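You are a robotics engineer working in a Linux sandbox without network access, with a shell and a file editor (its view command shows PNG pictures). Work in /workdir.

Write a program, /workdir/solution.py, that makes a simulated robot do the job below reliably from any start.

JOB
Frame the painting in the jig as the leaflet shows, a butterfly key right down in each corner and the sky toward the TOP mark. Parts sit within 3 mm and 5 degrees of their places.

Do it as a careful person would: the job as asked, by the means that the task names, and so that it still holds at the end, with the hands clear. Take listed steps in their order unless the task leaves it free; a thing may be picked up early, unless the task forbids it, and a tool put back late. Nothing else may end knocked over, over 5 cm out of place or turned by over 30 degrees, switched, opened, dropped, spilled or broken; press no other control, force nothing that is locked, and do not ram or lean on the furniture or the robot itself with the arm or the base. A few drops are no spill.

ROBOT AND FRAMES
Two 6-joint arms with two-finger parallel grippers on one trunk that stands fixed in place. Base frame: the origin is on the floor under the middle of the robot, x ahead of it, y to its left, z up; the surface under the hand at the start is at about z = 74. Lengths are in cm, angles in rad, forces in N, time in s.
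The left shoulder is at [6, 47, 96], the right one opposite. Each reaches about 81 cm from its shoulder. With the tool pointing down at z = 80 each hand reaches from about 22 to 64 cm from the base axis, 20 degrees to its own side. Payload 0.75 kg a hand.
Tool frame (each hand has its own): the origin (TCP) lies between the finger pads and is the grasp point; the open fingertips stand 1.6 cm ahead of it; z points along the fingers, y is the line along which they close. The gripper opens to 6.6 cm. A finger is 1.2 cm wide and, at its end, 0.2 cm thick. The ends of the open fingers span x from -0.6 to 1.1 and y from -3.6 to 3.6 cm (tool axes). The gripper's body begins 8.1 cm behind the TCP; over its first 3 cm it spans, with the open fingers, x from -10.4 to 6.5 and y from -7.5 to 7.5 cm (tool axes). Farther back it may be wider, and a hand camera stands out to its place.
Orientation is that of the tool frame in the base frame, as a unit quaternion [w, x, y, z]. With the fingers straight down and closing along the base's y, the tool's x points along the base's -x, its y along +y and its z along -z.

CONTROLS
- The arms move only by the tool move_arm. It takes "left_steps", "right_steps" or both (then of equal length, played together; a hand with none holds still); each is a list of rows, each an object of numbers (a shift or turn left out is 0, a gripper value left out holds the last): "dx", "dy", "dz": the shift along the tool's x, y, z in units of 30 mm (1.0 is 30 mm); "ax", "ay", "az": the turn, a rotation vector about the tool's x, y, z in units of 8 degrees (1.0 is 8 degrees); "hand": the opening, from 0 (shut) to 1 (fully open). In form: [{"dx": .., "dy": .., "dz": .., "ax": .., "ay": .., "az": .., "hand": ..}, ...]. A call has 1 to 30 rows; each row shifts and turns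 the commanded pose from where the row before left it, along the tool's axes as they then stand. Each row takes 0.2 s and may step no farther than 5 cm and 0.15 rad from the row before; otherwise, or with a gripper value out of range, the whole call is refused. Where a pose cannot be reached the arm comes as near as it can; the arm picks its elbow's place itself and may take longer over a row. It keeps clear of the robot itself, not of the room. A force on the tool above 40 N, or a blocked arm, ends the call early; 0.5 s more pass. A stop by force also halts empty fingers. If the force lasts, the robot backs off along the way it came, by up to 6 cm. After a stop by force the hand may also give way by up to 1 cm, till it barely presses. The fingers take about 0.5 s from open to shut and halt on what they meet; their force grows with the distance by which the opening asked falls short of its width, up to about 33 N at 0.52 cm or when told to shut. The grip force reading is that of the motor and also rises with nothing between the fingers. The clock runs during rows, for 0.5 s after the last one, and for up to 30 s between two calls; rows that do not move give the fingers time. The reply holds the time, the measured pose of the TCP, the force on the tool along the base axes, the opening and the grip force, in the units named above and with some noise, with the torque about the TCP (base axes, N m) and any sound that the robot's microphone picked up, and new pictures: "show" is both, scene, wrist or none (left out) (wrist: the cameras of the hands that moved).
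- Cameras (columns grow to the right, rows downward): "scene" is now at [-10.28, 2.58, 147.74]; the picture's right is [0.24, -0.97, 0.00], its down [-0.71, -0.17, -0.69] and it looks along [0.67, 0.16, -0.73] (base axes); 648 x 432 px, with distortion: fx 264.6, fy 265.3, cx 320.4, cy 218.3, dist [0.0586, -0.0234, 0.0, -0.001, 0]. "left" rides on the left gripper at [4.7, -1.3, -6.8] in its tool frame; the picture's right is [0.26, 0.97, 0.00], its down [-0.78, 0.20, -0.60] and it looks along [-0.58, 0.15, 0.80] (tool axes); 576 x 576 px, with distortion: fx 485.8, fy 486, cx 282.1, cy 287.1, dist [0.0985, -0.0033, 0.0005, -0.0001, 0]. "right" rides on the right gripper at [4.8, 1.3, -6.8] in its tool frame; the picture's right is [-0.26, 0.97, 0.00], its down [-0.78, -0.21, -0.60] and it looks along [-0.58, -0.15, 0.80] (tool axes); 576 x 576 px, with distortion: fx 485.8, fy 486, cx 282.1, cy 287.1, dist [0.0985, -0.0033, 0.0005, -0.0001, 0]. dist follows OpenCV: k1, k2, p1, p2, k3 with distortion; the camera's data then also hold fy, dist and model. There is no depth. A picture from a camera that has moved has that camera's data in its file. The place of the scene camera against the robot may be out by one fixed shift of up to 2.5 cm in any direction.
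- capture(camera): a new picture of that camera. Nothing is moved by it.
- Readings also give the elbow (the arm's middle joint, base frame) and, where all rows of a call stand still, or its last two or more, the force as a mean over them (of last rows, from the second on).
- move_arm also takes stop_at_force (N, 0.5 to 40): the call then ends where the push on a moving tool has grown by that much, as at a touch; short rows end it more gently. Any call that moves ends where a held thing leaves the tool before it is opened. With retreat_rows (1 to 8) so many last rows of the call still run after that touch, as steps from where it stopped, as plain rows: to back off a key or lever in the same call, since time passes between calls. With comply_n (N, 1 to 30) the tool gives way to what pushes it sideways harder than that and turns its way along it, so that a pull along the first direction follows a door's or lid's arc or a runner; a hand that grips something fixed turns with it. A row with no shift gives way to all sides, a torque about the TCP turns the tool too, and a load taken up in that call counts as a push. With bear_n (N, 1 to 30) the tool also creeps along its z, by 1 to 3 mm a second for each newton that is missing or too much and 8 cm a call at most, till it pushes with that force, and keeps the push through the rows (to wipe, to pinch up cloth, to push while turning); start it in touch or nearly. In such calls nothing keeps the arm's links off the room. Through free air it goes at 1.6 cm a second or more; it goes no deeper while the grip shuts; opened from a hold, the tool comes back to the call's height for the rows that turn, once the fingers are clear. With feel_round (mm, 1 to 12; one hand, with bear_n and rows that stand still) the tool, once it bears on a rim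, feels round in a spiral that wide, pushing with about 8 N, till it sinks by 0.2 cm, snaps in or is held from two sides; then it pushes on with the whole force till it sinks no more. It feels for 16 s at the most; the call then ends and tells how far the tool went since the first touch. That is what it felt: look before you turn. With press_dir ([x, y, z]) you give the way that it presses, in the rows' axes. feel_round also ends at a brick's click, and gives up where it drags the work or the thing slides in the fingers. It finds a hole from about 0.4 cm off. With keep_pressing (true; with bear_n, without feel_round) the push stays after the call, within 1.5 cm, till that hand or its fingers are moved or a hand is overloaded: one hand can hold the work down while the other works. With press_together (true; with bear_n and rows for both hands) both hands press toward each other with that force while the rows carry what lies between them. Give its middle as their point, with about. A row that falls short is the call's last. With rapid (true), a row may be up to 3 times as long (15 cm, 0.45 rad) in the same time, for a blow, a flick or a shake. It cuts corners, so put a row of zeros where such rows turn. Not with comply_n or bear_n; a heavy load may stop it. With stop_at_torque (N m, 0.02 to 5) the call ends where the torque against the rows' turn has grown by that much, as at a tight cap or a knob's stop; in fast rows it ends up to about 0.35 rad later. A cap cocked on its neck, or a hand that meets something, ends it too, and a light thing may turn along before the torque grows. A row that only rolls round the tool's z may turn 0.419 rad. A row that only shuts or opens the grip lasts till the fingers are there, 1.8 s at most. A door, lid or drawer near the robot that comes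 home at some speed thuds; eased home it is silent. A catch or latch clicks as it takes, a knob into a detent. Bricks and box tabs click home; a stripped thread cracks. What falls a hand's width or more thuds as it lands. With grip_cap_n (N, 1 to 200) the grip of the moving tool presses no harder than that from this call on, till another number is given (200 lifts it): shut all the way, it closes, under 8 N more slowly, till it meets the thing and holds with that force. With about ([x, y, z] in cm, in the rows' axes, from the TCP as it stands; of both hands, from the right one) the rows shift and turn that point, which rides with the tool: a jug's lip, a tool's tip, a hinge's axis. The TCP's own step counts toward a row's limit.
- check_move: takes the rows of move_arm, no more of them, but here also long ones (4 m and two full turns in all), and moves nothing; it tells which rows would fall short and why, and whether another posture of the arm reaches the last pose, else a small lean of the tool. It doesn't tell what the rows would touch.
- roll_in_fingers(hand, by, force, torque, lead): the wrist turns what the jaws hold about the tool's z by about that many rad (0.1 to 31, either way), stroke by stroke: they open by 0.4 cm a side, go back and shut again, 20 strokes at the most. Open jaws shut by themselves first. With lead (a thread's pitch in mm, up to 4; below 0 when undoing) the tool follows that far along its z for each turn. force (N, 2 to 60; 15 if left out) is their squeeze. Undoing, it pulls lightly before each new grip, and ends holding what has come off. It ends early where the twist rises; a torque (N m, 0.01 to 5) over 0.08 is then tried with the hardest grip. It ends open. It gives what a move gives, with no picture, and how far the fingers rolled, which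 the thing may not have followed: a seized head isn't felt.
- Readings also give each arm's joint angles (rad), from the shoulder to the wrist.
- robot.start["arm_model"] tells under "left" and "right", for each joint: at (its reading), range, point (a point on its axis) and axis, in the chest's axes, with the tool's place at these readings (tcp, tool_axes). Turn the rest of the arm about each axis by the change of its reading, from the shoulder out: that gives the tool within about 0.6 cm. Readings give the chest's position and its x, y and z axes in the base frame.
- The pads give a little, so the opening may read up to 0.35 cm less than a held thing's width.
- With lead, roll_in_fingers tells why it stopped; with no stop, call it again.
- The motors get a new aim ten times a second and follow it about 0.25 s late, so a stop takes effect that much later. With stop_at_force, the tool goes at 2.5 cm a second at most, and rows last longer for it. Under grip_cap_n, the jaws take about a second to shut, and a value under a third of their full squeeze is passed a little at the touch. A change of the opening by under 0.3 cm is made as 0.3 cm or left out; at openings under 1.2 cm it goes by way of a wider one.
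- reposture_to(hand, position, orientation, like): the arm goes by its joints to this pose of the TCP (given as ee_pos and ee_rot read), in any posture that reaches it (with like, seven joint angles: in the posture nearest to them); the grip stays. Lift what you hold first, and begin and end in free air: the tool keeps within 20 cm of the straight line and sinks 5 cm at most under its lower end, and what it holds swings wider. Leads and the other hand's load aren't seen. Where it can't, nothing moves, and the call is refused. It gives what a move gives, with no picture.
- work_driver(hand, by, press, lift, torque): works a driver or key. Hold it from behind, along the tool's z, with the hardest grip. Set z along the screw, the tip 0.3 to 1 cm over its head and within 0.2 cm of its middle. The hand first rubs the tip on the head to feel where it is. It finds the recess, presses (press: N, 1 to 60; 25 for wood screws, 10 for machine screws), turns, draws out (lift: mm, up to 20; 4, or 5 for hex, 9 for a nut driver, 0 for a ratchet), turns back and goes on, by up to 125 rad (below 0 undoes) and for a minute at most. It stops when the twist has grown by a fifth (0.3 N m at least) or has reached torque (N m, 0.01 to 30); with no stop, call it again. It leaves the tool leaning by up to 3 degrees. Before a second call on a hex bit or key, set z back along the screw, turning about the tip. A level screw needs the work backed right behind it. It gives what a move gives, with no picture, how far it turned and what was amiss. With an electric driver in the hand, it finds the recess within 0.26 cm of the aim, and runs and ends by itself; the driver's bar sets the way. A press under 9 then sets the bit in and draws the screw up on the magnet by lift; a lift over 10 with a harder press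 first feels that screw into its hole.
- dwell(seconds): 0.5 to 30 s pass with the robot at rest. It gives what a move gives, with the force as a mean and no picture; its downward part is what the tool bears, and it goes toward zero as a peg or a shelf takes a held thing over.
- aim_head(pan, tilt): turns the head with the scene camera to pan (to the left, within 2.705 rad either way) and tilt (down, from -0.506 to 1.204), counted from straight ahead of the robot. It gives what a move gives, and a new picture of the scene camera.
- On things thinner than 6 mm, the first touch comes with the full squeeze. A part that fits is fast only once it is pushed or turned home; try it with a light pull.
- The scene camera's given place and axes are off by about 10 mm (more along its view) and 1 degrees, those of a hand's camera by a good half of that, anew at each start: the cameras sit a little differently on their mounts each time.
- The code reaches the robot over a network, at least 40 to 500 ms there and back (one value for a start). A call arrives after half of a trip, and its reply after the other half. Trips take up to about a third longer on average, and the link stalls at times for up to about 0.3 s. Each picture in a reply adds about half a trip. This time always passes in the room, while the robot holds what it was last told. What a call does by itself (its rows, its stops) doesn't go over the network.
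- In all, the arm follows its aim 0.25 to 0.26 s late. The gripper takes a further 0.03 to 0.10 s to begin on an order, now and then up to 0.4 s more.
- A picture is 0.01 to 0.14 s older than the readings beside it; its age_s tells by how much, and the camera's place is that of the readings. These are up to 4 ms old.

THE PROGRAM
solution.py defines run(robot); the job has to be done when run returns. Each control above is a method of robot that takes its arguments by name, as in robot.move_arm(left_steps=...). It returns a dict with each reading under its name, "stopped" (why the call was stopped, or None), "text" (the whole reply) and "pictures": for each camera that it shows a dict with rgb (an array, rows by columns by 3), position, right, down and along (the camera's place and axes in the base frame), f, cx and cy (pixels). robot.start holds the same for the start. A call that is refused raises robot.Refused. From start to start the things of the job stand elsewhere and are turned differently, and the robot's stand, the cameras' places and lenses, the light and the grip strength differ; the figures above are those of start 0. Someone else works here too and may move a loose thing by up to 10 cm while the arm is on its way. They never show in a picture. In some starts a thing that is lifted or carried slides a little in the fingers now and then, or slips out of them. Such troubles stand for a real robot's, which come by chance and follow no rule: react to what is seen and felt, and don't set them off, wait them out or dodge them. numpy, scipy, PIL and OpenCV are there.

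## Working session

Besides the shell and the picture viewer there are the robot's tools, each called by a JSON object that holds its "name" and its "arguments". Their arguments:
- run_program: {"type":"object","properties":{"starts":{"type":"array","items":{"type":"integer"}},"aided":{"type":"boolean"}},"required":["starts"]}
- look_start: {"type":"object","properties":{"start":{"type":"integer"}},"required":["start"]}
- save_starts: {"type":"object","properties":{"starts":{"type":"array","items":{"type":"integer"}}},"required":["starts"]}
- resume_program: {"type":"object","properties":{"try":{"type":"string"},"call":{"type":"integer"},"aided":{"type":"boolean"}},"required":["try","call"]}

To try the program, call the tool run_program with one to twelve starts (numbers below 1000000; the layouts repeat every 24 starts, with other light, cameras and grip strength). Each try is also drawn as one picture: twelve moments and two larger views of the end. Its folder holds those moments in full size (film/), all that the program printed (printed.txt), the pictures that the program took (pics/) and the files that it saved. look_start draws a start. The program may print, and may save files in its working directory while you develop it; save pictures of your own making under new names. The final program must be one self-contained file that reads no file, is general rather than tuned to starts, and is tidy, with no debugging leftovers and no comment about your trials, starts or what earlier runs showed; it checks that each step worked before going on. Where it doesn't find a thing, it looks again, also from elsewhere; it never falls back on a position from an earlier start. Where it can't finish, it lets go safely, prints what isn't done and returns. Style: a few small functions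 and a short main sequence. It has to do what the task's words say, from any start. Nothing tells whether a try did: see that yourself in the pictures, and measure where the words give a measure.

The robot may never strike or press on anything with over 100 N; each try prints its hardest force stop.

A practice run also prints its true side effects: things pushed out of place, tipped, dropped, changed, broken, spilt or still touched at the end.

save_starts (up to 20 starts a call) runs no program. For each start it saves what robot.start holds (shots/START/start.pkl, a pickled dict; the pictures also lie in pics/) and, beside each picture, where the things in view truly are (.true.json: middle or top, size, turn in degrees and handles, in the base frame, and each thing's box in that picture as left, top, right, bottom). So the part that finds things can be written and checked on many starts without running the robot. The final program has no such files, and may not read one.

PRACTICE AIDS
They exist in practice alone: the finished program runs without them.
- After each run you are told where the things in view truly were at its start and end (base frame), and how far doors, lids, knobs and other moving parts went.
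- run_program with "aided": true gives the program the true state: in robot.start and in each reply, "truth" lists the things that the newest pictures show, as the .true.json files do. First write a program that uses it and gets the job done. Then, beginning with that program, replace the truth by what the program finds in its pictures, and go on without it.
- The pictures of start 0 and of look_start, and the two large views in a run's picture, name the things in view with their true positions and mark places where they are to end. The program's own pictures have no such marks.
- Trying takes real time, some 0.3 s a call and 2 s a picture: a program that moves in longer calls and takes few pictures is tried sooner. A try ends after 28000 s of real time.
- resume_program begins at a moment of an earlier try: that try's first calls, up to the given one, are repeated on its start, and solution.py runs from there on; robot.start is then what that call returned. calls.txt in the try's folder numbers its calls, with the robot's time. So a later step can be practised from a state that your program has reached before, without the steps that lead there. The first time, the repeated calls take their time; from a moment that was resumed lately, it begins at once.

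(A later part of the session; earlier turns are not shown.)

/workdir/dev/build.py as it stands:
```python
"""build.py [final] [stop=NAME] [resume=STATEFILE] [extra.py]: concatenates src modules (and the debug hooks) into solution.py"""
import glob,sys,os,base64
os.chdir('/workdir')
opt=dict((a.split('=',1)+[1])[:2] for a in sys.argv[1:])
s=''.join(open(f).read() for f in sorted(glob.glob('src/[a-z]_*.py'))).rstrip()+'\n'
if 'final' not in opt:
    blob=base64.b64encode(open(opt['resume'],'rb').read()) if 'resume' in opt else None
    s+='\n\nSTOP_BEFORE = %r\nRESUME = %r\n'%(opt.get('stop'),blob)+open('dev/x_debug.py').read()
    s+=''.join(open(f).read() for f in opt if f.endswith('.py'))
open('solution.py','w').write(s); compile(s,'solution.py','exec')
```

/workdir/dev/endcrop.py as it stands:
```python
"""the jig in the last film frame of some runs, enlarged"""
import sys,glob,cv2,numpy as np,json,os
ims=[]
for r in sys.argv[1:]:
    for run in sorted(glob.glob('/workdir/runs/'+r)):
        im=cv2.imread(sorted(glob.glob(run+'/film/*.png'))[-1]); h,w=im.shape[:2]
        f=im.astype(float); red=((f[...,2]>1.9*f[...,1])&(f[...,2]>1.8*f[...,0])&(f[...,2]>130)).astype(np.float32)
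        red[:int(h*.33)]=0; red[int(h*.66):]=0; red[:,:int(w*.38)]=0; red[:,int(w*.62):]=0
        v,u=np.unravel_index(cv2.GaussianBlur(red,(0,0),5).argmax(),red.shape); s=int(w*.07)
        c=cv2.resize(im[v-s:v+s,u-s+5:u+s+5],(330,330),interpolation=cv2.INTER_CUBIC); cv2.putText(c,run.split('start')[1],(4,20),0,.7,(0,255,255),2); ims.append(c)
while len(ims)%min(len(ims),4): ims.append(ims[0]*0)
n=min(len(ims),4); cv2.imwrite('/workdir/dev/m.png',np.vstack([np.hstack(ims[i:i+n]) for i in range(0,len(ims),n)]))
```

{"name": "run_program", "arguments": {"starts": [192,193,194,195,196,197,198,199,200,201,202,203]}}

```text
start 192: the program ran to its end; ended at 1886 s after 840 calls; force stops 0; side effects: none; picture: runs/051_start192/film.png
truly, at the start (base frame, cm): walnut rail middle [42.6, 14.7, 74.9], turned 0.0 degrees; butterfly key middle [67.1, -17.7, 74.8], turned -158.0 degrees; walnut rail middle [45.8, 22.2, 74.9], turned 8.0 degrees; butterfly key middle [67.2, -22.9, 74.8], turned -89.0 degrees; walnut rail middle [43.6, 33.9, 74.9], turned 155.0 degrees; butterfly key middle [62.4, -32.0, 74.8], turned -107.0 degrees; walnut rail middle [62.1, 29.5, 74.9], turned -85.0 degrees; butterfly key middle [51.8, -38.0, 74.8], turned -20.0 degrees; barn panel middle [43.3, -30.8, 75.0], turned -162.0 degrees; spruce panel middle [49.5, -17.6, 75.0], turned -101.0 degrees; floor slat middle [45.7, 44.3, 74.7], turned -1.0 degrees; floor slat middle [45.7, 50.9, 74.7], turned 1.0 degrees; carrier end middle [61.0, 50.5, 81.5], turned -180.0 degrees; floor slat middle [45.7, 57.5, 74.7], turned 0.0 degrees; bit holder middle [41.7, 65.5, 74.8], turned 0.0 degrees; soccer ball middle [81.6, 41.3, 84.2], turned -104.0 degrees
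truly, at the end (base frame, cm): walnut rail middle [55.3, 5.0, 76.1], turned 180.0 degrees; butterfly key middle [47.8, -9.5, 76.6], turned 135.0 degrees; walnut rail middle [62.2, -2.0, 76.1], turned 90.0 degrees; butterfly key middle [47.8, 5.6, 76.6], turned 45.0 degrees; walnut rail middle [48.4, -1.9, 76.1], turned -90.0 degrees; walnut rail middle [55.3, -8.9, 76.1], turned 0.0 degrees; butterfly key middle [62.9, 5.6, 76.6], turned -46.0 degrees; barn panel middle [55.3, 1.0, 77.0], turned -90.0 degrees; spruce panel middle [55.4, -4.9, 77.0], turned -90.0 degrees; floor slat middle [45.7, 50.9, 74.7], turned 1.0 degrees; floor slat middle [45.7, 44.3, 74.7], turned -1.0 degrees; floor slat middle [45.7, 57.5, 74.7], turned 0.0 degrees; bit holder middle [41.7, 65.5, 74.8], turned 0.0 degrees; handle key middle [43.1, 74.2, 77.3], turned 0.0 degrees; carrier end middle [61.0, 50.5, 81.5], turned -180.0 degrees; slotted stand middle [40.7, 80.6, 74.9], turned -90.0 degrees
At the bottom left key: the key does not go in
At the bottom left key: the right hand cannot reach there
At the bottom left key: the right hand cannot reach there
At the bottom left key: the right hand cannot reach there
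At the bottom left key: the key slipped out
At the bottom left key: the key slipped out

start 193: the program ran to its end; ended at 1165 s after 518 calls; force stops 0; side effects: none; picture: runs/051_start193/film.png
truly, at the start (base frame, cm): walnut rail middle [39.7, 13.6, 74.9], turned 14.0 degrees; butterfly key middle [67.0, -11.6, 74.8], turned -171.0 degrees; walnut rail middle [41.0, 22.2, 74.9], turned 4.0 degrees; butterfly key middle [57.9, -21.8, 74.8], turned 162.0 degrees; walnut rail middle [42.0, 30.6, 74.9], turned 168.0 degrees; butterfly key middle [53.0, -30.6, 74.8], turned 45.0 degrees; walnut rail middle [61.9, 20.2, 74.9], turned -119.0 degrees; butterfly key middle [42.9, -34.0, 74.8], turned 106.0 degrees; barn panel middle [35.8, -33.8, 75.0], turned -171.0 degrees; spruce panel middle [35.6, -19.1, 75.0], turned -90.0 degrees; floor slat middle [40.7, 44.3, 74.7], turned -1.0 degrees; floor slat middle [40.7, 50.9, 74.7], turned 1.0 degrees; carrier end middle [56.0, 50.5, 81.5], turned -180.0 degrees; floor slat middle [40.7, 57.5, 74.7], turned 0.0 degrees; soccer ball middle [79.3, 34.4, 84.2], turned -73.0 degrees
truly, at the end (base frame, cm): walnut rail middle [43.2, -2.1, 76.1], turned -90.0 degrees; butterfly key middle [42.6, 5.5, 76.6], turned 46.0 degrees; walnut rail middle [57.2, -2.0, 76.1], turned 90.0 degrees; butterfly key middle [57.8, -9.6, 76.6], turned -137.0 degrees; walnut rail middle [50.2, 4.9, 76.1], turned -180.0 degrees; butterfly key middle [42.6, -9.7, 76.6], turned -45.0 degrees; walnut rail middle [50.2, -9.0, 76.1], turned 0.0 degrees; butterfly key middle [57.8, 5.6, 76.6], turned -44.0 degrees; barn panel middle [50.2, 1.0, 77.0], turned -90.0 degrees; spruce panel middle [50.2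, -5.0, 77.0], turned -90.0 degrees; floor slat middle [40.7, 50.9, 74.7], turned 1.0 degrees; floor slat middle [40.7, 44.3, 74.7], turned -1.0 degrees; floor slat middle [40.7, 57.5, 74.7], turned 0.0 degrees; bit holder middle [36.7, 65.5, 74.8], turned 0.0 degrees; handle key middle [38.1, 74.2, 77.3], turned 0.0 degrees; carrier end middle [56.0, 50.5, 81.5], turned -180.0 degrees
At the right rail: the rail slipped out

start 194: the program ran to its end; ended at 1282 s after 514 calls; force stops 0; side effects: none; picture: runs/051_start194/film.png
truly, at the start (base frame, cm): walnut rail middle [34.4, 13.8, 74.9], turned 10.0 degrees; butterfly key middle [48.4, -22.1, 74.8], turned -46.0 degrees; walnut rail middle [40.2, 22.4, 74.9], turned -5.0 degrees; butterfly key middle [52.6, -17.3, 74.8], turned 32.0 degrees; walnut rail middle [39.9, 33.9, 74.9], turned -10.0 degrees; butterfly key middle [59.7, -29.1, 74.8], turned -69.0 degrees; walnut rail middle [59.2, 23.3, 74.9], turned 100.0 degrees; butterfly key middle [53.6, -39.0, 74.8], turned 116.0 degrees; barn panel middle [46.3, -30.6, 75.0], turned 95.0 degrees; spruce panel middle [33.0, -1.3, 75.0], turned -5.0 degrees; floor slat middle [40.7, 44.3, 74.7], turned -1.0 degrees; floor slat middle [40.7, 50.9, 74.7], turned 1.0 degrees; carrier end middle [56.0, 50.5, 81.5], turned -180.0 degrees; floor slat middle [40.7, 57.5, 74.7], turned 0.0 degrees
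truly, at the end (base frame, cm): walnut rail middle [57.2, -1.9, 76.1], turned 90.0 degrees; butterfly key middle [57.8, -9.6, 76.6], turned -136.0 degrees; walnut rail middle [43.2, -1.9, 76.1], turned -90.0 degrees; butterfly key middle [42.5, -9.5, 76.6], turned -47.0 degrees; walnut rail middle [50.2, 5.0, 76.1], turned 180.0 degrees; butterfly key middle [42.6, 5.7, 76.6], turned 44.0 degrees; walnut rail middle [50.1, -8.9, 76.1], turned 0.0 degrees; barn panel middle [50.2, 1.2, 77.0], turned -90.0 degrees; spruce panel middle [50.2, -5.0, 77.0], turned -91.0 degrees; floor slat middle [40.7, 50.9, 74.7], turned 1.0 degrees; floor slat middle [40.7, 44.3, 74.7], turned -1.0 degrees; floor slat middle [40.7, 57.5, 74.7], turned 0.0 degrees; bit holder middle [36.7, 65.5, 74.8], turned 0.0 degrees; handle key middle [38.1, 74.2, 77.3], turned 0.0 degrees; carrier end middle [56.0, 50.5, 81.5], turned -180.0 degrees; slotted stand middle [35.7, 80.6, 74.9], turned -90.0 degrees
At the bottom left key: the key slipped out

start 195: the program ran to its end; ended at 1200 s after 539 calls; force stops 0; side effects: none; picture: runs/051_start195/film.png
truly, at the start (base frame, cm): walnut rail middle [32.5, -1.5, 74.9], turned 92.0 degrees; butterfly key middle [62.1, -20.8, 74.8], turned -73.0 degrees; walnut rail middle [44.6, 17.7, 74.9], turned -129.0 degrees; butterfly key middle [59.0, -17.1, 74.8], turned 163.0 degrees; walnut rail middle [41.3, 34.3, 74.9], turned 19.0 degrees; butterfly key middle [50.5, -18.5, 74.8], turned 89.0 degrees; walnut rail middle [61.5, 21.4, 74.9], turned -94.0 degrees; butterfly key middle [58.3, -34.3, 74.8], turned -46.0 degrees; barn panel middle [51.9, -30.3, 75.0], turned -4.0 degrees; spruce panel middle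 [36.0, -25.7, 75.0], turned 168.0 degrees; floor slat middle [40.7, 44.3, 74.7], turned -1.0 degrees; floor slat middle [40.7, 50.9, 74.7], turned 1.0 degrees; carrier end middle [56.0, 50.5, 81.5], turned -180.0 degrees; floor slat middle [40.7, 57.5, 74.7], turned 0.0 degrees
truly, at the end (base frame, cm): walnut rail middle [43.2, -1.9, 76.1], turned -90.0 degrees; butterfly key middle [42.6, 5.7, 76.6], turned -135.0 degrees; walnut rail middle [57.2, -2.0, 76.1], turned 90.0 degrees; butterfly key middle [57.8, -9.6, 76.6], turned -136.0 degrees; walnut rail middle [50.2, 5.0, 76.1], turned 180.0 degrees; butterfly key middle [57.8, 5.6, 76.6], turned -44.0 degrees; walnut rail middle [50.1, -9.0, 76.1], turned 0.0 degrees; butterfly key middle [42.6, -9.6, 76.6], turned 133.0 degrees; barn panel middle [50.2, 1.0, 77.0], turned -90.0 degrees; spruce panel middle [50.2, -4.9, 77.0], turned -90.0 degrees; floor slat middle [40.7, 50.9, 74.7], turned 1.0 degrees; floor slat middle [40.7, 44.3, 74.7], turned -1.0 degrees; floor slat middle [40.7, 57.5, 74.7], turned 0.0 degrees; bit holder middle [36.7, 65.5, 74.8], turned 0.0 degrees; handle key middle [38.1, 74.2, 77.3], turned 0.0 degrees; carrier end middle [56.0, 50.5, 81.5], turned -180.0 degrees
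At the top rail: the rail slipped out

start 196: the program ran to its end; ended at 1088 s after 531 calls; force stops 0; side effects: none; picture: runs/051_start196/film.png
truly, at the start (base frame, cm): walnut rail middle [42.2, 14.1, 74.9], turned 5.0 degrees; butterfly key middle [53.2, -23.1, 74.8], turned -153.0 degrees; walnut rail middle [38.2, 26.0, 74.9], turned 34.0 degrees; butterfly key middle [57.0, -19.0, 74.8], turned 30.0 degrees; walnut rail middle [38.7, 37.5, 74.9], turned 177.0 degrees; butterfly key middle [56.3, -33.2, 74.8], turned 140.0 degrees; walnut rail middle [58.7, 21.4, 74.9], turned 95.0 degrees; butterfly key middle [61.2, -19.6, 74.8], turned 128.0 degrees; barn panel middle [40.7, -33.7, 75.0], turned -101.0 degrees; spruce panel middle [32.9, -3.3, 75.0], turned -175.0 degrees; floor slat middle [40.7, 44.3, 74.7], turned -1.0 degrees; carrier end middle [56.0, 50.5, 81.5], turned -180.0 degrees; floor slat middle [40.7, 50.9, 74.7], turned 1.0 degrees; floor slat middle [40.7, 57.5, 74.7], turned 0.0 degrees; soccer ball middle [74.5, 40.7, 84.2], turned -112.0 degrees; bit holder middle [36.7, 65.5, 74.8], turned 0.0 degrees
truly, at the end (base frame, cm): walnut rail middle [43.2, -1.9, 76.1], turned -90.0 degrees; butterfly key middle [57.7, 5.7, 76.6], turned 135.0 degrees; walnut rail middle [57.1, -1.9, 76.1], turned 90.0 degrees; butterfly key middle [42.5, -9.5, 76.6], turned -45.0 degrees; walnut rail middle [50.1, -8.9, 76.1], turned 0.0 degrees; butterfly key middle [57.7, -9.5, 76.6], turned -133.0 degrees; walnut rail middle [50.1, 5.0, 76.1], turned 180.0 degrees; butterfly key middle [42.5, 5.7, 76.6], turned -135.0 degrees; barn panel middle [50.2, 1.2, 77.0], turned -90.0 degrees; spruce panel middle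 [50.2, -4.9, 77.0], turned -90.0 degrees; floor slat middle [40.7, 50.9, 74.7], turned 1.0 degrees; floor slat middle [40.7, 44.3, 74.7], turned -1.0 degrees; floor slat middle [40.7, 57.5, 74.7], turned 0.0 degrees; bit holder middle [36.7, 65.5, 74.8], turned 0.0 degrees; handle key middle [38.1, 74.2, 77.3], turned 0.0 degrees; carrier end middle [56.0, 50.5, 81.5], turned -180.0 degrees

start 197: the program ran to its end; ended at 1124 s after 516 calls; force stops 0; side effects: none; picture: runs/051_start197/film.png
truly, at the start (base frame, cm): walnut rail middle [35.1, 14.7, 74.9], turned -5.0 degrees; butterfly key middle [50.4, -19.1, 74.8], turned 33.0 degrees; walnut rail middle [39.3, 22.0, 74.9], turned -179.0 degrees; butterfly key middle [53.4, -27.8, 74.8], turned -8.0 degrees; walnut rail middle [39.2, 34.7, 74.9], turned 154.0 degrees; butterfly key middle [52.9, -38.0, 74.8], turned 24.0 degrees; walnut rail middle [55.9, 23.6, 74.9], turned 98.0 degrees; butterfly key middle [57.6, -41.0, 74.8], turned -20.0 degrees; barn panel middle [41.9, -33.7, 75.0], turned 177.0 degrees; spruce panel middle [37.4, -19.7, 75.0], turned 103.0 degrees; floor slat middle [35.7, 44.3, 74.7], turned -1.0 degrees; floor slat middle [35.7, 50.9, 74.7], turned 1.0 degrees; carrier end middle [51.0, 50.5, 81.5], turned -180.0 degrees; floor slat middle [35.7, 57.5, 74.7], turned 0.0 degrees; frame leaflet middle [71.6, -11.6, 87.3], turned -89.0 degrees; soccer ball middle [75.2, 42.5, 84.2], turned -123.0 degrees
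truly, at the end (base frame, cm): walnut rail middle [52.2, -2.0, 76.1], turned 90.0 degrees; butterfly key middle [52.8, -9.6, 76.6], turned 45.0 degrees; walnut rail middle [38.2, -2.1, 76.1], turned -90.0 degrees; butterfly key middle [52.8, 5.6, 76.6], turned -43.0 degrees; walnut rail middle [45.1, -9.0, 76.1], turned 0.0 degrees; butterfly key middle [37.6, 5.5, 76.6], turned -135.0 degrees; walnut rail middle [45.2, 4.9, 76.1], turned -180.0 degrees; butterfly key middle [37.5, -9.6, 76.6], turned 134.0 degrees; barn panel middle [45.2, 0.9, 77.0], turned -90.0 degrees; spruce panel middle [45.2, -5.1, 77.0], turned -89.0 degrees; floor slat middle [35.7, 50.9, 74.7], turned 1.0 degrees; floor slat middle [35.7, 44.3, 74.7], turned -1.0 degrees; floor slat middle [35.7, 57.5, 74.7], turned 0.0 degrees; bit holder middle [31.7, 65.5, 74.8], turned 0.0 degrees; carrier end middle [51.0, 50.5, 81.5], turned -180.0 degrees; handle key middle [33.1, 74.2, 77.3], turned 0.0 degrees
truly, parts that move: third grey pliers jaw turns from 0 (shut) to 28 (open) degrees: 27.3 at the start, 27.3 to 27.3 on the way, 27.3 at the end
At the bottom right key: the key does not go in

start 198: the program ran to its end; ended at 1412 s after 547 calls; force stops 0; side effects: none; picture: runs/051_start198/film.png
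truly, at the start (base frame, cm): walnut rail middle [38.5, 13.8, 74.9], turned 1.0 degrees; butterfly key middle [51.9, -21.2, 74.8], turned -25.0 degrees; walnut rail middle [41.9, 22.4, 74.9], turned 1.0 degrees; butterfly key middle [56.9, -19.2, 74.8], turned 19.0 degrees; walnut rail middle [40.7, 32.2, 74.9], turned -174.0 degrees; butterfly key middle [65.0, -16.0, 74.8], turned 27.0 degrees; walnut rail middle [56.4, 25.7, 74.9], turned 88.0 degrees; butterfly key middle [47.9, -36.2, 74.8], turned -20.0 degrees; barn panel middle [41.1, -21.9, 75.0], turned 70.0 degrees; spruce panel middle [32.1, -8.4, 75.0], turned -174.0 degrees; floor slat middle [40.7, 44.3, 74.7], turned -1.0 degrees; carrier end middle [56.0, 50.5, 81.5], turned -180.0 degrees; floor slat middle [40.7, 50.9, 74.7], turned 1.0 degrees; floor slat middle [40.7, 57.5, 74.7], turned 0.0 degrees; soccer ball middle [74.6, 36.3, 84.2], turned -107.0 degrees; bit holder middle [36.7, 65.5, 74.8], turned 0.0 degrees
truly, at the end (base frame, cm): walnut rail middle [43.3, -2.1, 76.1], turned -90.0 degrees; butterfly key middle [57.8, -9.6, 76.6], turned 43.0 degrees; walnut rail middle [57.2, -2.1, 76.1], turned 90.0 degrees; butterfly key middle [57.8, 5.6, 76.6], turned 135.0 degrees; walnut rail middle [50.1, -9.0, 76.1], turned 0.0 degrees; butterfly key middle [42.7, 5.5, 76.6], turned 46.0 degrees; walnut rail middle [50.2, 4.9, 76.1], turned -180.0 degrees; butterfly key middle [42.6, -9.6, 76.6], turned -46.0 degrees; barn panel middle [50.2, 1.0, 77.0], turned -90.0 degrees; spruce panel middle [50.2, -5.1, 77.0], turned -90.0 degrees; floor slat middle [40.7, 50.9, 74.7], turned 1.0 degrees; floor slat middle [40.7, 44.3, 74.7], turned -1.0 degrees; floor slat middle [40.7, 57.5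, 74.7], turned 0.0 degrees; bit holder middle [36.7, 65.5, 74.8], turned 0.0 degrees; handle key middle [38.1, 74.2, 77.3], turned 0.0 degrees; carrier end middle [56.0, 50.5, 81.5], turned -180.0 degrees

start 199: the program ran to its end; ended at 1118 s after 540 calls; force stops 0; side effects: none; picture: runs/051_start199/film.png
truly, at the start (base frame, cm): walnut rail middle [32.6, 9.9, 74.9], turned -5.0 degrees; butterfly key middle [52.1, -21.3, 74.8], turned -116.0 degrees; walnut rail middle [34.2, 18.1, 74.9], turned -4.0 degrees; butterfly key middle [47.0, -34.8, 74.8], turned -160.0 degrees; walnut rail middle [37.5, 30.1, 74.9], turned -3.0 degrees; butterfly key middle [51.6, -37.6, 74.8], turned -91.0 degrees; walnut rail middle [51.4, 20.6, 74.9], turned 89.0 degrees; butterfly key middle [45.7, -40.5, 74.8], turned -23.0 degrees; barn panel middle [28.9, -30.4, 75.0], turned 7.0 degrees; spruce panel middle [42.2, -26.6, 75.0], turned 104.0 degrees; floor slat middle [35.7, 39.3, 74.7], turned -1.0 degrees; carrier end middle [51.0, 45.5, 81.5], turned -180.0 degrees; floor slat middle [35.7, 45.9, 74.7], turned 1.0 degrees; soccer ball middle [65.0, 40.4, 84.2], turned -107.0 degrees; floor slat middle [35.7, 52.5, 74.7], turned 0.0 degrees; frame leaflet middle [71.6, -17.6, 87.3], turned -88.0 degrees
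truly, at the end (base frame, cm): walnut rail middle [52.1, -6.9, 76.1], turned 90.0 degrees; butterfly key middle [37.5, -14.6, 76.6], turned 134.0 degrees; walnut rail middle [45.1, -14.0, 76.1], turned 0.0 degrees; butterfly key middle [52.7, -14.6, 76.6], turned -133.0 degrees; walnut rail middle [45.2, 0.0, 76.1], turned -180.0 degrees; butterfly key middle [37.6, 0.6, 76.6], turned 44.0 degrees; walnut rail middle [38.2, -7.0, 76.1], turned -90.0 degrees; butterfly key middle [52.8, 0.6, 76.6], turned 134.0 degrees; barn panel middle [45.2, -4.0, 77.0], turned -90.0 degrees; spruce panel middle [45.1, -10.0, 77.0], turned -89.0 degrees; floor slat middle [35.7, 52.5, 74.7], turned 0.0 degrees; floor slat middle [35.7, 45.9, 74.7], turned 1.0 degrees; bit holder middle [31.7, 60.5, 74.8], turned 0.0 degrees; floor slat middle [35.7, 39.3, 74.7], turned -1.0 degrees; handle key middle [33.1, 69.2, 77.3], turned 0.0 degrees; carrier end middle [51.0, 45.5, 81.5], turned -180.0 degrees
At the left rail: the rail is not where it was
At the bottom left key: the bottom left key does not sit right

start 200: the program ran to its end; ended at 1458 s after 566 calls; force stops 0; side effects: none; picture: runs/051_start200/film.png
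truly, at the start (base frame, cm): walnut rail middle [42.7, 14.6, 74.9], turned -7.0 degrees; butterfly key middle [67.0, -18.6, 74.8], turned 119.0 degrees; walnut rail middle [42.6, 22.4, 74.9], turned -4.0 degrees; butterfly key middle [68.7, -26.8, 74.8], turned -145.0 degrees; walnut rail middle [40.1, 34.2, 74.9], turned 145.0 degrees; butterfly key middle [62.4, -22.7, 74.8], turned 81.0 degrees; walnut rail middle [57.4, 23.6, 74.9], turned -87.0 degrees; butterfly key middle [54.7, -35.0, 74.8], turned 144.0 degrees; barn panel middle [37.7, -22.5, 75.0], turned -75.0 degrees; spruce panel middle [52.7, -25.1, 75.0], turned -58.0 degrees; floor slat middle [40.7, 44.3, 74.7], turned -1.0 degrees; floor slat middle [40.7, 50.9, 74.7], turned 1.0 degrees; carrier end middle [56.0, 50.5, 81.5], turned -180.0 degrees; floor slat middle [40.7, 57.5, 74.7], turned 0.0 degrees; soccer ball middle [74.2, 39.4, 84.2], turned -93.0 degrees
truly, at the end (base frame, cm): walnut rail middle [50.2, 4.9, 76.1], turned -180.0 degrees; butterfly key middle [42.5, 5.5, 76.6], turned 46.0 degrees; walnut rail middle [57.2, -1.9, 76.1], turned 90.0 degrees; butterfly key middle [42.6, -9.7, 76.6], turned 135.0 degrees; walnut rail middle [43.2, -2.1, 76.1], turned -90.0 degrees; walnut rail middle [50.2, -9.0, 76.1], turned 0.0 degrees; barn panel middle [50.1, 1.0, 77.0], turned -89.0 degrees; spruce panel middle [50.2, -5.1, 77.0], turned -89.0 degrees; floor slat middle [40.7, 50.9, 74.7], turned 1.0 degrees; floor slat middle [40.7, 44.3, 74.7], turned -1.0 degrees; floor slat middle [40.7, 57.5, 74.7], turned 0.0 degrees; bit holder middle [36.7, 65.5, 74.8], turned 0.0 degrees; handle key middle [38.1, 74.2, 77.3], turned 0.0 degrees; carrier end middle [56.0, 50.5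, 81.5], turned -180.0 degrees; slotted stand middle [35.7, 80.6, 74.9], turned -90.0 degrees; carrier divider middle [33.3, 83.0, 76.4], turned 0.0 degrees
At the bottom rail: the rail slipped out
At the barn panel: the barn panel slipped out

start 201: the program ran to its end; ended at 1241 s after 580 calls; force stops 0; side effects: none; picture: runs/051_start201/film.png
truly, at the start (base frame, cm): walnut rail middle [41.7, 14.5, 74.9], turned 0.0 degrees; butterfly key middle [59.6, -18.5, 74.8], turned 25.0 degrees; walnut rail middle [39.4, 20.5, 74.9], turned 179.0 degrees; butterfly key middle [49.6, -25.9, 74.8], turned -174.0 degrees; walnut rail middle [38.5, 33.3, 74.9], turned 8.0 degrees; butterfly key middle [57.5, -33.5, 74.8], turned -32.0 degrees; walnut rail middle [58.1, 21.5, 74.9], turned -97.0 degrees; butterfly key middle [47.5, -36.6, 74.8], turned 128.0 degrees; barn panel middle [35.8, -33.9, 75.0], turned -58.0 degrees; spruce panel middle [33.1, 4.2, 75.0], turned 34.0 degrees; floor slat middle [40.7, 44.3, 74.7], turned -1.0 degrees; floor slat middle [40.7, 50.9, 74.7], turned 1.0 degrees; carrier end middle [56.0, 50.5, 81.5], turned -180.0 degrees
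truly, at the end (base frame, cm): walnut rail middle [50.3, 4.9, 76.1], turned -180.0 degrees; butterfly key middle [42.7, 5.6, 76.6], turned -135.0 degrees; walnut rail middle [43.3, -2.0, 76.1], turned -91.0 degrees; butterfly key middle [57.9, 5.6, 76.6], turned -45.0 degrees; walnut rail middle [57.2, -2.0, 76.1], turned 90.0 degrees; butterfly key middle [42.6, -9.6, 76.6], turned 132.0 degrees; walnut rail middle [50.1, -9.0, 76.1], turned 0.0 degrees; butterfly key middle [57.7, -9.6, 76.6], turned 43.0 degrees; barn panel middle [50.3, 1.0, 77.0], turned -90.0 degrees; spruce panel middle [50.2, -5.1, 77.0], turned -90.0 degrees; floor slat middle [40.7, 50.9, 74.7], turned 1.0 degrees; floor slat middle [40.7, 44.3, 74.7], turned -1.0 degrees; floor slat middle [40.7, 57.5, 74.7], turned 0.0 degrees; bit holder middle [36.7, 65.5, 74.8], turned 0.0 degrees; handle key middle [38.1, 74.2, 77.3], turned 0.0 degrees; carrier end middle [56.0, 50.5, 81.5], turned -180.0 degrees
At the bottom left key: the key slipped out

start 202: the program ran to its end; ended at 1110 s after 502 calls; force stops 0; side effects: none; picture: runs/051_start202/film.png
truly, at the start (base frame, cm): walnut rail middle [35.3, 3.6, 74.9], turned -3.0 degrees; butterfly key middle [63.1, -24.1, 74.8], turned -150.0 degrees; walnut rail middle [37.3, 14.1, 74.9], turned 0.0 degrees; butterfly key middle [45.0, -31.9, 74.8], turned 163.0 degrees; walnut rail middle [35.3, 24.6, 74.9], turned -18.0 degrees; butterfly key middle [51.8, -44.0, 74.8], turned -112.0 degrees; walnut rail middle [55.3, 20.0, 74.9], turned -80.0 degrees; butterfly key middle [59.5, -45.7, 74.8], turned -119.0 degrees; barn panel middle [36.8, -43.6, 75.0], turned -173.0 degrees; spruce panel middle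 [32.9, -30.4, 75.0], turned -115.0 degrees; floor slat middle [35.7, 34.3, 74.7], turned -1.0 degrees; carrier end middle [51.0, 40.5, 81.5], turned -180.0 degrees; floor slat middle [35.7, 40.9, 74.7], turned 1.0 degrees; soccer ball middle [71.2, 29.5, 84.2], turned -106.0 degrees; floor slat middle [35.7, 47.5, 74.7], turned 0.0 degrees; blue bench tray middle [72.7, 26.6, 75.1], turned -95.0 degrees
truly, at the end (base frame, cm): walnut rail middle [52.2, -11.9, 76.1], turned 90.0 degrees; butterfly key middle [37.6, -4.3, 76.6], turned 44.0 degrees; walnut rail middle [38.2, -11.9, 76.1], turned -90.0 degrees; walnut rail middle [45.2, -5.0, 76.1], turned 180.0 degrees; walnut rail middle [45.2, -18.9, 76.1], turned -1.0 degrees; barn panel middle [45.2, -8.8, 77.0], turned -90.0 degrees; spruce panel middle [45.2, -14.9, 77.0], turned -90.0 degrees; bit holder middle [31.7, 55.5, 74.8], turned 0.0 degrees; handle key middle [33.1, 64.2, 77.3], turned 0.0 degrees; floor slat middle [35.7, 47.5, 74.7], turned 0.0 degrees; floor slat middle [35.7, 40.9, 74.7], turned 1.0 degrees; floor slat middle [35.7, 34.3, 74.7], turned -1.0 degrees; slotted stand middle [30.7, 70.6, 74.9], turned -90.0 degrees; carrier divider middle [28.3, 73.0, 76.4], turned 0.0 degrees; carrier divider middle [33.1, 73.0, 76.4], turned 0.0 degrees; carrier end middle [51.0, 40.5, 81.5], turned -180.0 degrees
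At the bottom rail: the rail slipped out
At the right rail: the rail slipped out

start 203: the program ran to its end; ended at 1119 s after 519 calls; force stops 0; side effects: none; picture: runs/051_start203/film.png
truly, at the start (base frame, cm): walnut rail middle [36.5, 10.1, 74.9], turned 46.0 degrees; butterfly key middle [61.1, -20.8, 74.8], turned 130.0 degrees; walnut rail middle [41.3, 22.9, 74.9], turned -3.0 degrees; butterfly key middle [65.2, -17.1, 74.8], turned 17.0 degrees; walnut rail middle [42.0, 32.3, 74.9], turned -7.0 degrees; butterfly key middle [64.4, -27.4, 74.8], turned -174.0 degrees; walnut rail middle [58.3, 28.3, 74.9], turned -96.0 degrees; barn panel middle [37.5, -34.6, 75.0], turned 53.0 degrees; spruce panel middle [50.4, -25.3, 75.0], turned -165.0 degrees; floor slat middle [40.7, 44.3, 74.7], turned -1.0 degrees; floor slat middle [40.7, 50.9, 74.7], turned 1.0 degrees; carrier end middle [56.0, 50.5, 81.5], turned -180.0 degrees; floor slat middle [40.7, 57.5, 74.7], turned 0.0 degrees
truly, at the end (base frame, cm): walnut rail middle [57.2, -2.1, 76.1], turned 90.0 degrees; walnut rail middle [43.2, -2.0, 76.1], turned -90.0 degrees; butterfly key middle [42.6, -9.6, 76.6], turned -46.0 degrees; walnut rail middle [50.3, 4.9, 76.1], turned 180.0 degrees; walnut rail middle [50.2, -9.0, 76.1], turned 0.0 degrees; butterfly key middle [42.7, 5.6, 76.6], turned -136.0 degrees; barn panel middle [50.2, 1.0, 77.0], turned -90.0 degrees; spruce panel middle [50.2, -5.1, 77.0], turned -91.0 degrees; floor slat middle [40.7, 50.9, 74.7], turned 1.0 degrees; floor slat middle [40.7, 44.3, 74.7], turned -1.0 degrees; floor slat middle [40.7, 57.5, 74.7], turned 0.0 degrees; bit holder middle [36.7, 65.5, 74.8], turned 0.0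 degrees; handle key middle [38.1, 74.2, 77.3], turned 0.0 degrees; carrier end middle [56.0, 50.5, 81.5], turned -180.0 degrees; slotted stand middle [35.7, 80.6, 74.9], turned -90.0 degrees; carrier divider middle [33.3, 83.0, 76.4], turned 0.0 degrees
At the bottom left key: the key slipped out
At the bottom left key: the grip on the key failed
```

```bash
cd /workdir; python3 dev/endcrop.py 051_start192 051_start194 051_start200 051_start20[23]; grep -n "####\|pick \|put \|TROUBLE\|find_fallen" runs/051_start192/log.txt | cut -c1-140 | awk '/bottom left key/{f=1} f' | head -50; echo; awk '/fill bottom left key/{f=1} /fill barn/{f=0} f' runs/051_start199/log.txt | grep -v "=align [JR]\|=to \|=route" | cut -c1-150 | tail -32
```

```text
935:[353] #### fill bottom left key t=840 real=1375
998:[358] pick right key (63.13 -23.46 74.00 y90.8 t0.0) tilt -30 x -0.0 w 2.2 h 0.8
1020:[376] put table (51.00 -28.00 74.00 y75.0 t0.0)
1045:[387] pick right key (51.15 -27.96 74.00 y75.1 t0.0) tilt 28 x 0.3 w 1.1 h 1.0
1089:[402] put bottom left key (43.64 5.07 75.80 y45.1 t0.0)
1199:  [434] TROUBLE the key does not go in
1200:[434] #### fill bottom left key t=1021 real=1650
1201:[435] put table (45.00 -24.00 74.00 y105.0 t0.0)
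1253:[447] pick right key (45.00 -24.03 74.00 y104.9 t0.0) tilt 28 x -0.3 w 1.1 h 1.0
1275:[466] put bottom left key (43.69 5.00 75.80 y-135.1 t0.0)
1331:      [480] TROUBLE the right hand cannot reach there
1332:[480] #### fill bottom left key t=1127 real=1805
1333:[481] put table (55.00 -20.00 74.00 y-120.0 t0.0)
1361:[492] pick right key (55.12 -19.85 74.00 y-120.3 t0.0) tilt 28 x -0.3 w 1.1 h 1.0
1400:[511] put bottom left key (43.77 5.01 75.80 y-135.2 t0.0)
1460:      [525] TROUBLE the right hand cannot reach there
1461:[525] #### fill bottom left key t=1220 real=1928
1462:[526] put table (57.00 -20.00 74.00 y-150.0 t0.0)
1487:[537] pick right key (57.13 -19.91 74.00 y-150.2 t0.0) tilt 28 x -0.3 w 1.1 h 1.0
1508:[552] put bottom left key (43.79 5.00 75.80 y-135.1 t0.0)
1566:      [568] TROUBLE the right hand cannot reach there
1567:[568] #### fill bottom left key t=1313 real=2064
1568:[569] put table (45.00 -24.00 74.00 y-45.0 t0.0)
1592:[579] pick right key (44.98 -24.00 74.00 y-44.8 t0.0) tilt 35 x 0.4 w 1.1 h 1.0
1615:  [600] TROUBLE the key slipped out
1616:[600] #### fill bottom left key t=1388 real=2143
1619:[602] find_fallen key [ 44.71 -23.97  76.4 ]
1663:[604] =find_fallen ['(45.52 -23.36 74.65 y136.1 t90.0) mid [ 46.07 -22.79  74.65]'] | truth []
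1664:[604] pick right key (45.52 -23.36 74.65 y136.1 t90.0) tilt -70 x 0.0 w 2.2 h 0.7
1689:[622] put table (37.00 -12.00 74.65 y-150.0 t90.0)
1714:[634] pick right key (37.01 -12.07 74.65 y-149.8 t90.0) tilt 50 x 0.0 w 2.2 h 0.7
1743:[651] put table (51.00 -28.00 74.00 y-165.0 t0.0)
1799:[665] pick right key (51.13 -27.99 74.00 y-166.0 t0.0) tilt -18 x 0.0 w 2.2 h 0.9
1823:[681] put table (51.00 -28.00 74.00 y-30.0 t0.0)
1848:[694] pick right key (51.06 -27.93 74.00 y-29.8 t0.0) tilt 28 x 0.3 w 1.1 h 1.0
1873:[711] put bottom left key (43.72 4.97 75.80 y45.0 t0.0)
1957:    [740] TROUBLE the key slipped out
1958:[740] #### fill bottom left key t=1686 real=2451
1961:[742] find_fallen key [43.87  4.95 77.9 ]
1990:[745] =find_fallen ['(43.95 4.87 76.27 y-135.0 t7.6) mid [43.86  4.94 77.06]'] | truth []
2017:[757] #### fill barn panel t=1727 real=2490
2018:[757] pick right barn panel (39.31 -31.45 74.00 y-71.4 t0.0) tilt -40 x -2.4 w 5.8 h 1.4
2032:[766] put barn panel (51.18 0.38 76.00 y0.0 t0.0)
2060:[787] #### fill spruce panel t=1786 real=2546
2083:[789] pick right spruce panel (46.12 -17.76 74.00 y-9.8 t0.0) tilt -40 x 2.1 w 5.8 h 1.8
2096:[797] put spruce panel (51.18 -5.62 76.00 y0.0 t0.0)
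2159:[840] #### end t=1886 real=2654

  [420] =align K pic420 s0.64 n196 d[-0.11 -0.    0.1 ] r[-0.7  0.8 -1.1]
  [422] =align K pic422 s0.68 n190 d[-0.07  0.02  0.05] r[ 1.1  0.2 -0.6]
    [427] =align K pic427 s0.70 n188 d[-0.08  0.03  0.09] r[ 0.9 -0.1 -0.5]
    [430] =align K pic430 s0.70 n188 d[-0.08  0.04  0.09] r[ 0.9 -0.1 -0.5]
    [433] =align K pic433 s0.70 n188 d[-0.07  0.04  0.09] r[ 1.  -0.2 -0.4]
    [438] =align K pic438 s0.70 n188 d[-0.08  0.03  0.09] r[ 0.9 -0.2 -0.4]
  [438] =line_up (35.22 1.96 77.31 y-134.3 t0.8) truth []
  [438] on r 0.8 off [-0.03 -0.02  0.14] [-0.4 -0.1  0. ] F[-1.  2.  2.]
  [439] =on r 0.0 off [-0.12 -0.1   0.14] [-0.   0.4 -0.1] F[-0.  1.  8.]
  [440] =align K pic440 s0.70 n182 d[-0.01 -0.02  0.03] r[-0.3 -2.  -0.4]
  [440] let_go (35.23 1.82 76.40 y-134.3 t2.0)
    [441] =fingers_to 3.18 -> 3.04
[442] press 18 [35.22  1.92 77.6 ]
  [451] on r 0.5 off [ 0.09 -0.14 -0.46] [-0.3 -0.1  0.1] F[0. 2. 2.]
  [452] =on r 0.0 off [ 0.05 -0.19 -0.3 ] [-0.6 -0.   0.1] F[-2. -2.  3.]
  [452] bear 18 [35.27  1.73 77.3 ]
  [454] =bear 76.95 [35.27  1.65 76.99]
  [455] =fingers_to 3.58 -> 3.58
[457] =fingers_to 6.60 -> 6.60
[458] =align K pic458 s0.57 n162 d[ 0.08 -0.    0.  ] r[ 0.   0.  -1.1]
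[458] =align K pic458 s0.63 n162 d[0.07 0.01 0.08] r[ 0.7 -1.3 -0.4]
[458] #### fill bottom left key t=959 real=1548
[458] =misfit [0.07 0.  ] off (-0.05 0.02 0.00 y-1.2 t0.0) []
[458] press 18 [35.25  1.9  77.6 ]
  [462] on r 0.5 off [-0.11  0.01  0.29] [ 0.3 -0.   0.1] F[0. 0. 1.]
  [463] =on r 0.0 off [-0.17 -0.06 -0.22] [0.  0.4 0.1] F[-3. -3.  2.]
  [463] bear 18 [35.08  1.84 77.38]
  [465] =bear 77.30 [35.08  1.79 77.39]
[467] =fingers_to 6.60 -> 6.60
[468] =align K pic468 s0.56 n156 d[0.03 0.05 0.  ] r[ 0.   0.  -1.2]
[468] =align K pic468 s0.62 n155 d[0.03 0.04 0.04] r[ 0.4 -1.7 -0.1]
[468] =misfit [0.06 0.  ] off (-0.04 -0.00 0.00 y-1.4 t0.0) []
```

View /workdir/dev/m.png

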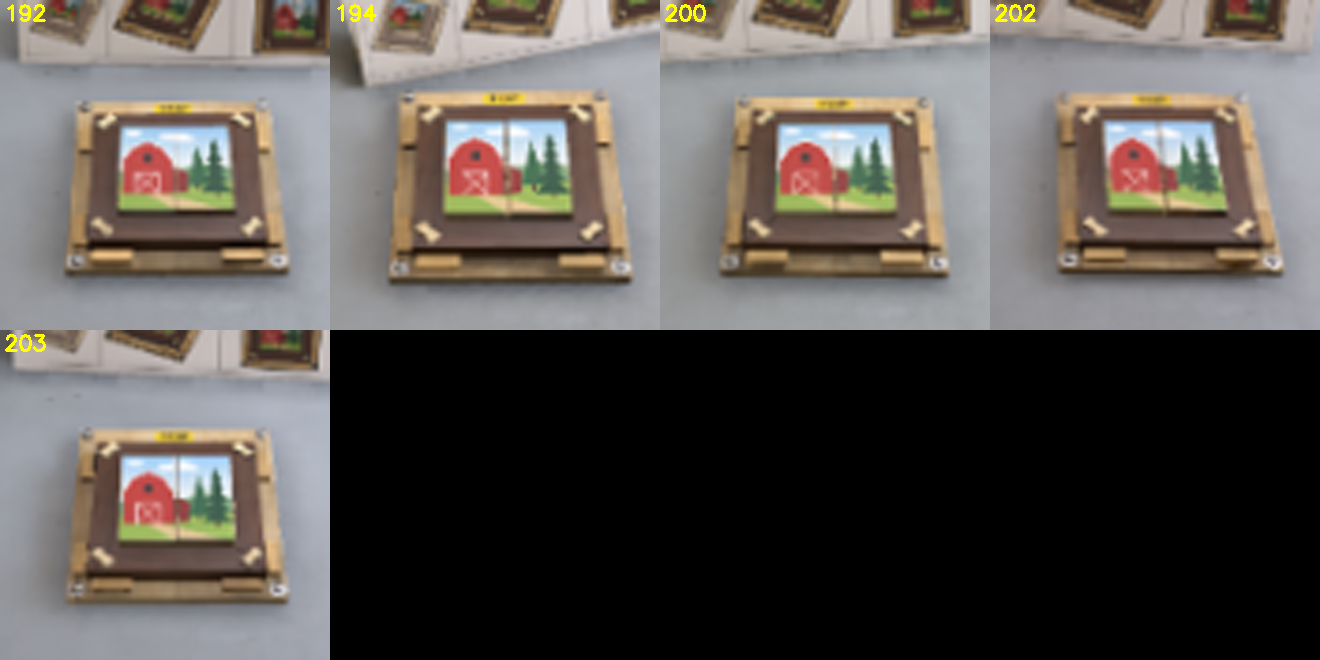

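```bash
cd /workdir && python3 dev/build.py final && awk 'length>120' solution.py | wc -l && python3 -c "import solution; print('ok')" && wc -l solution.py && grep -n "open(\|debug\|DEBUG\|log.txt\|pickle\|imwrite\|truth" solution.py | head
```

```text
0
ok
2471 solution.py
```

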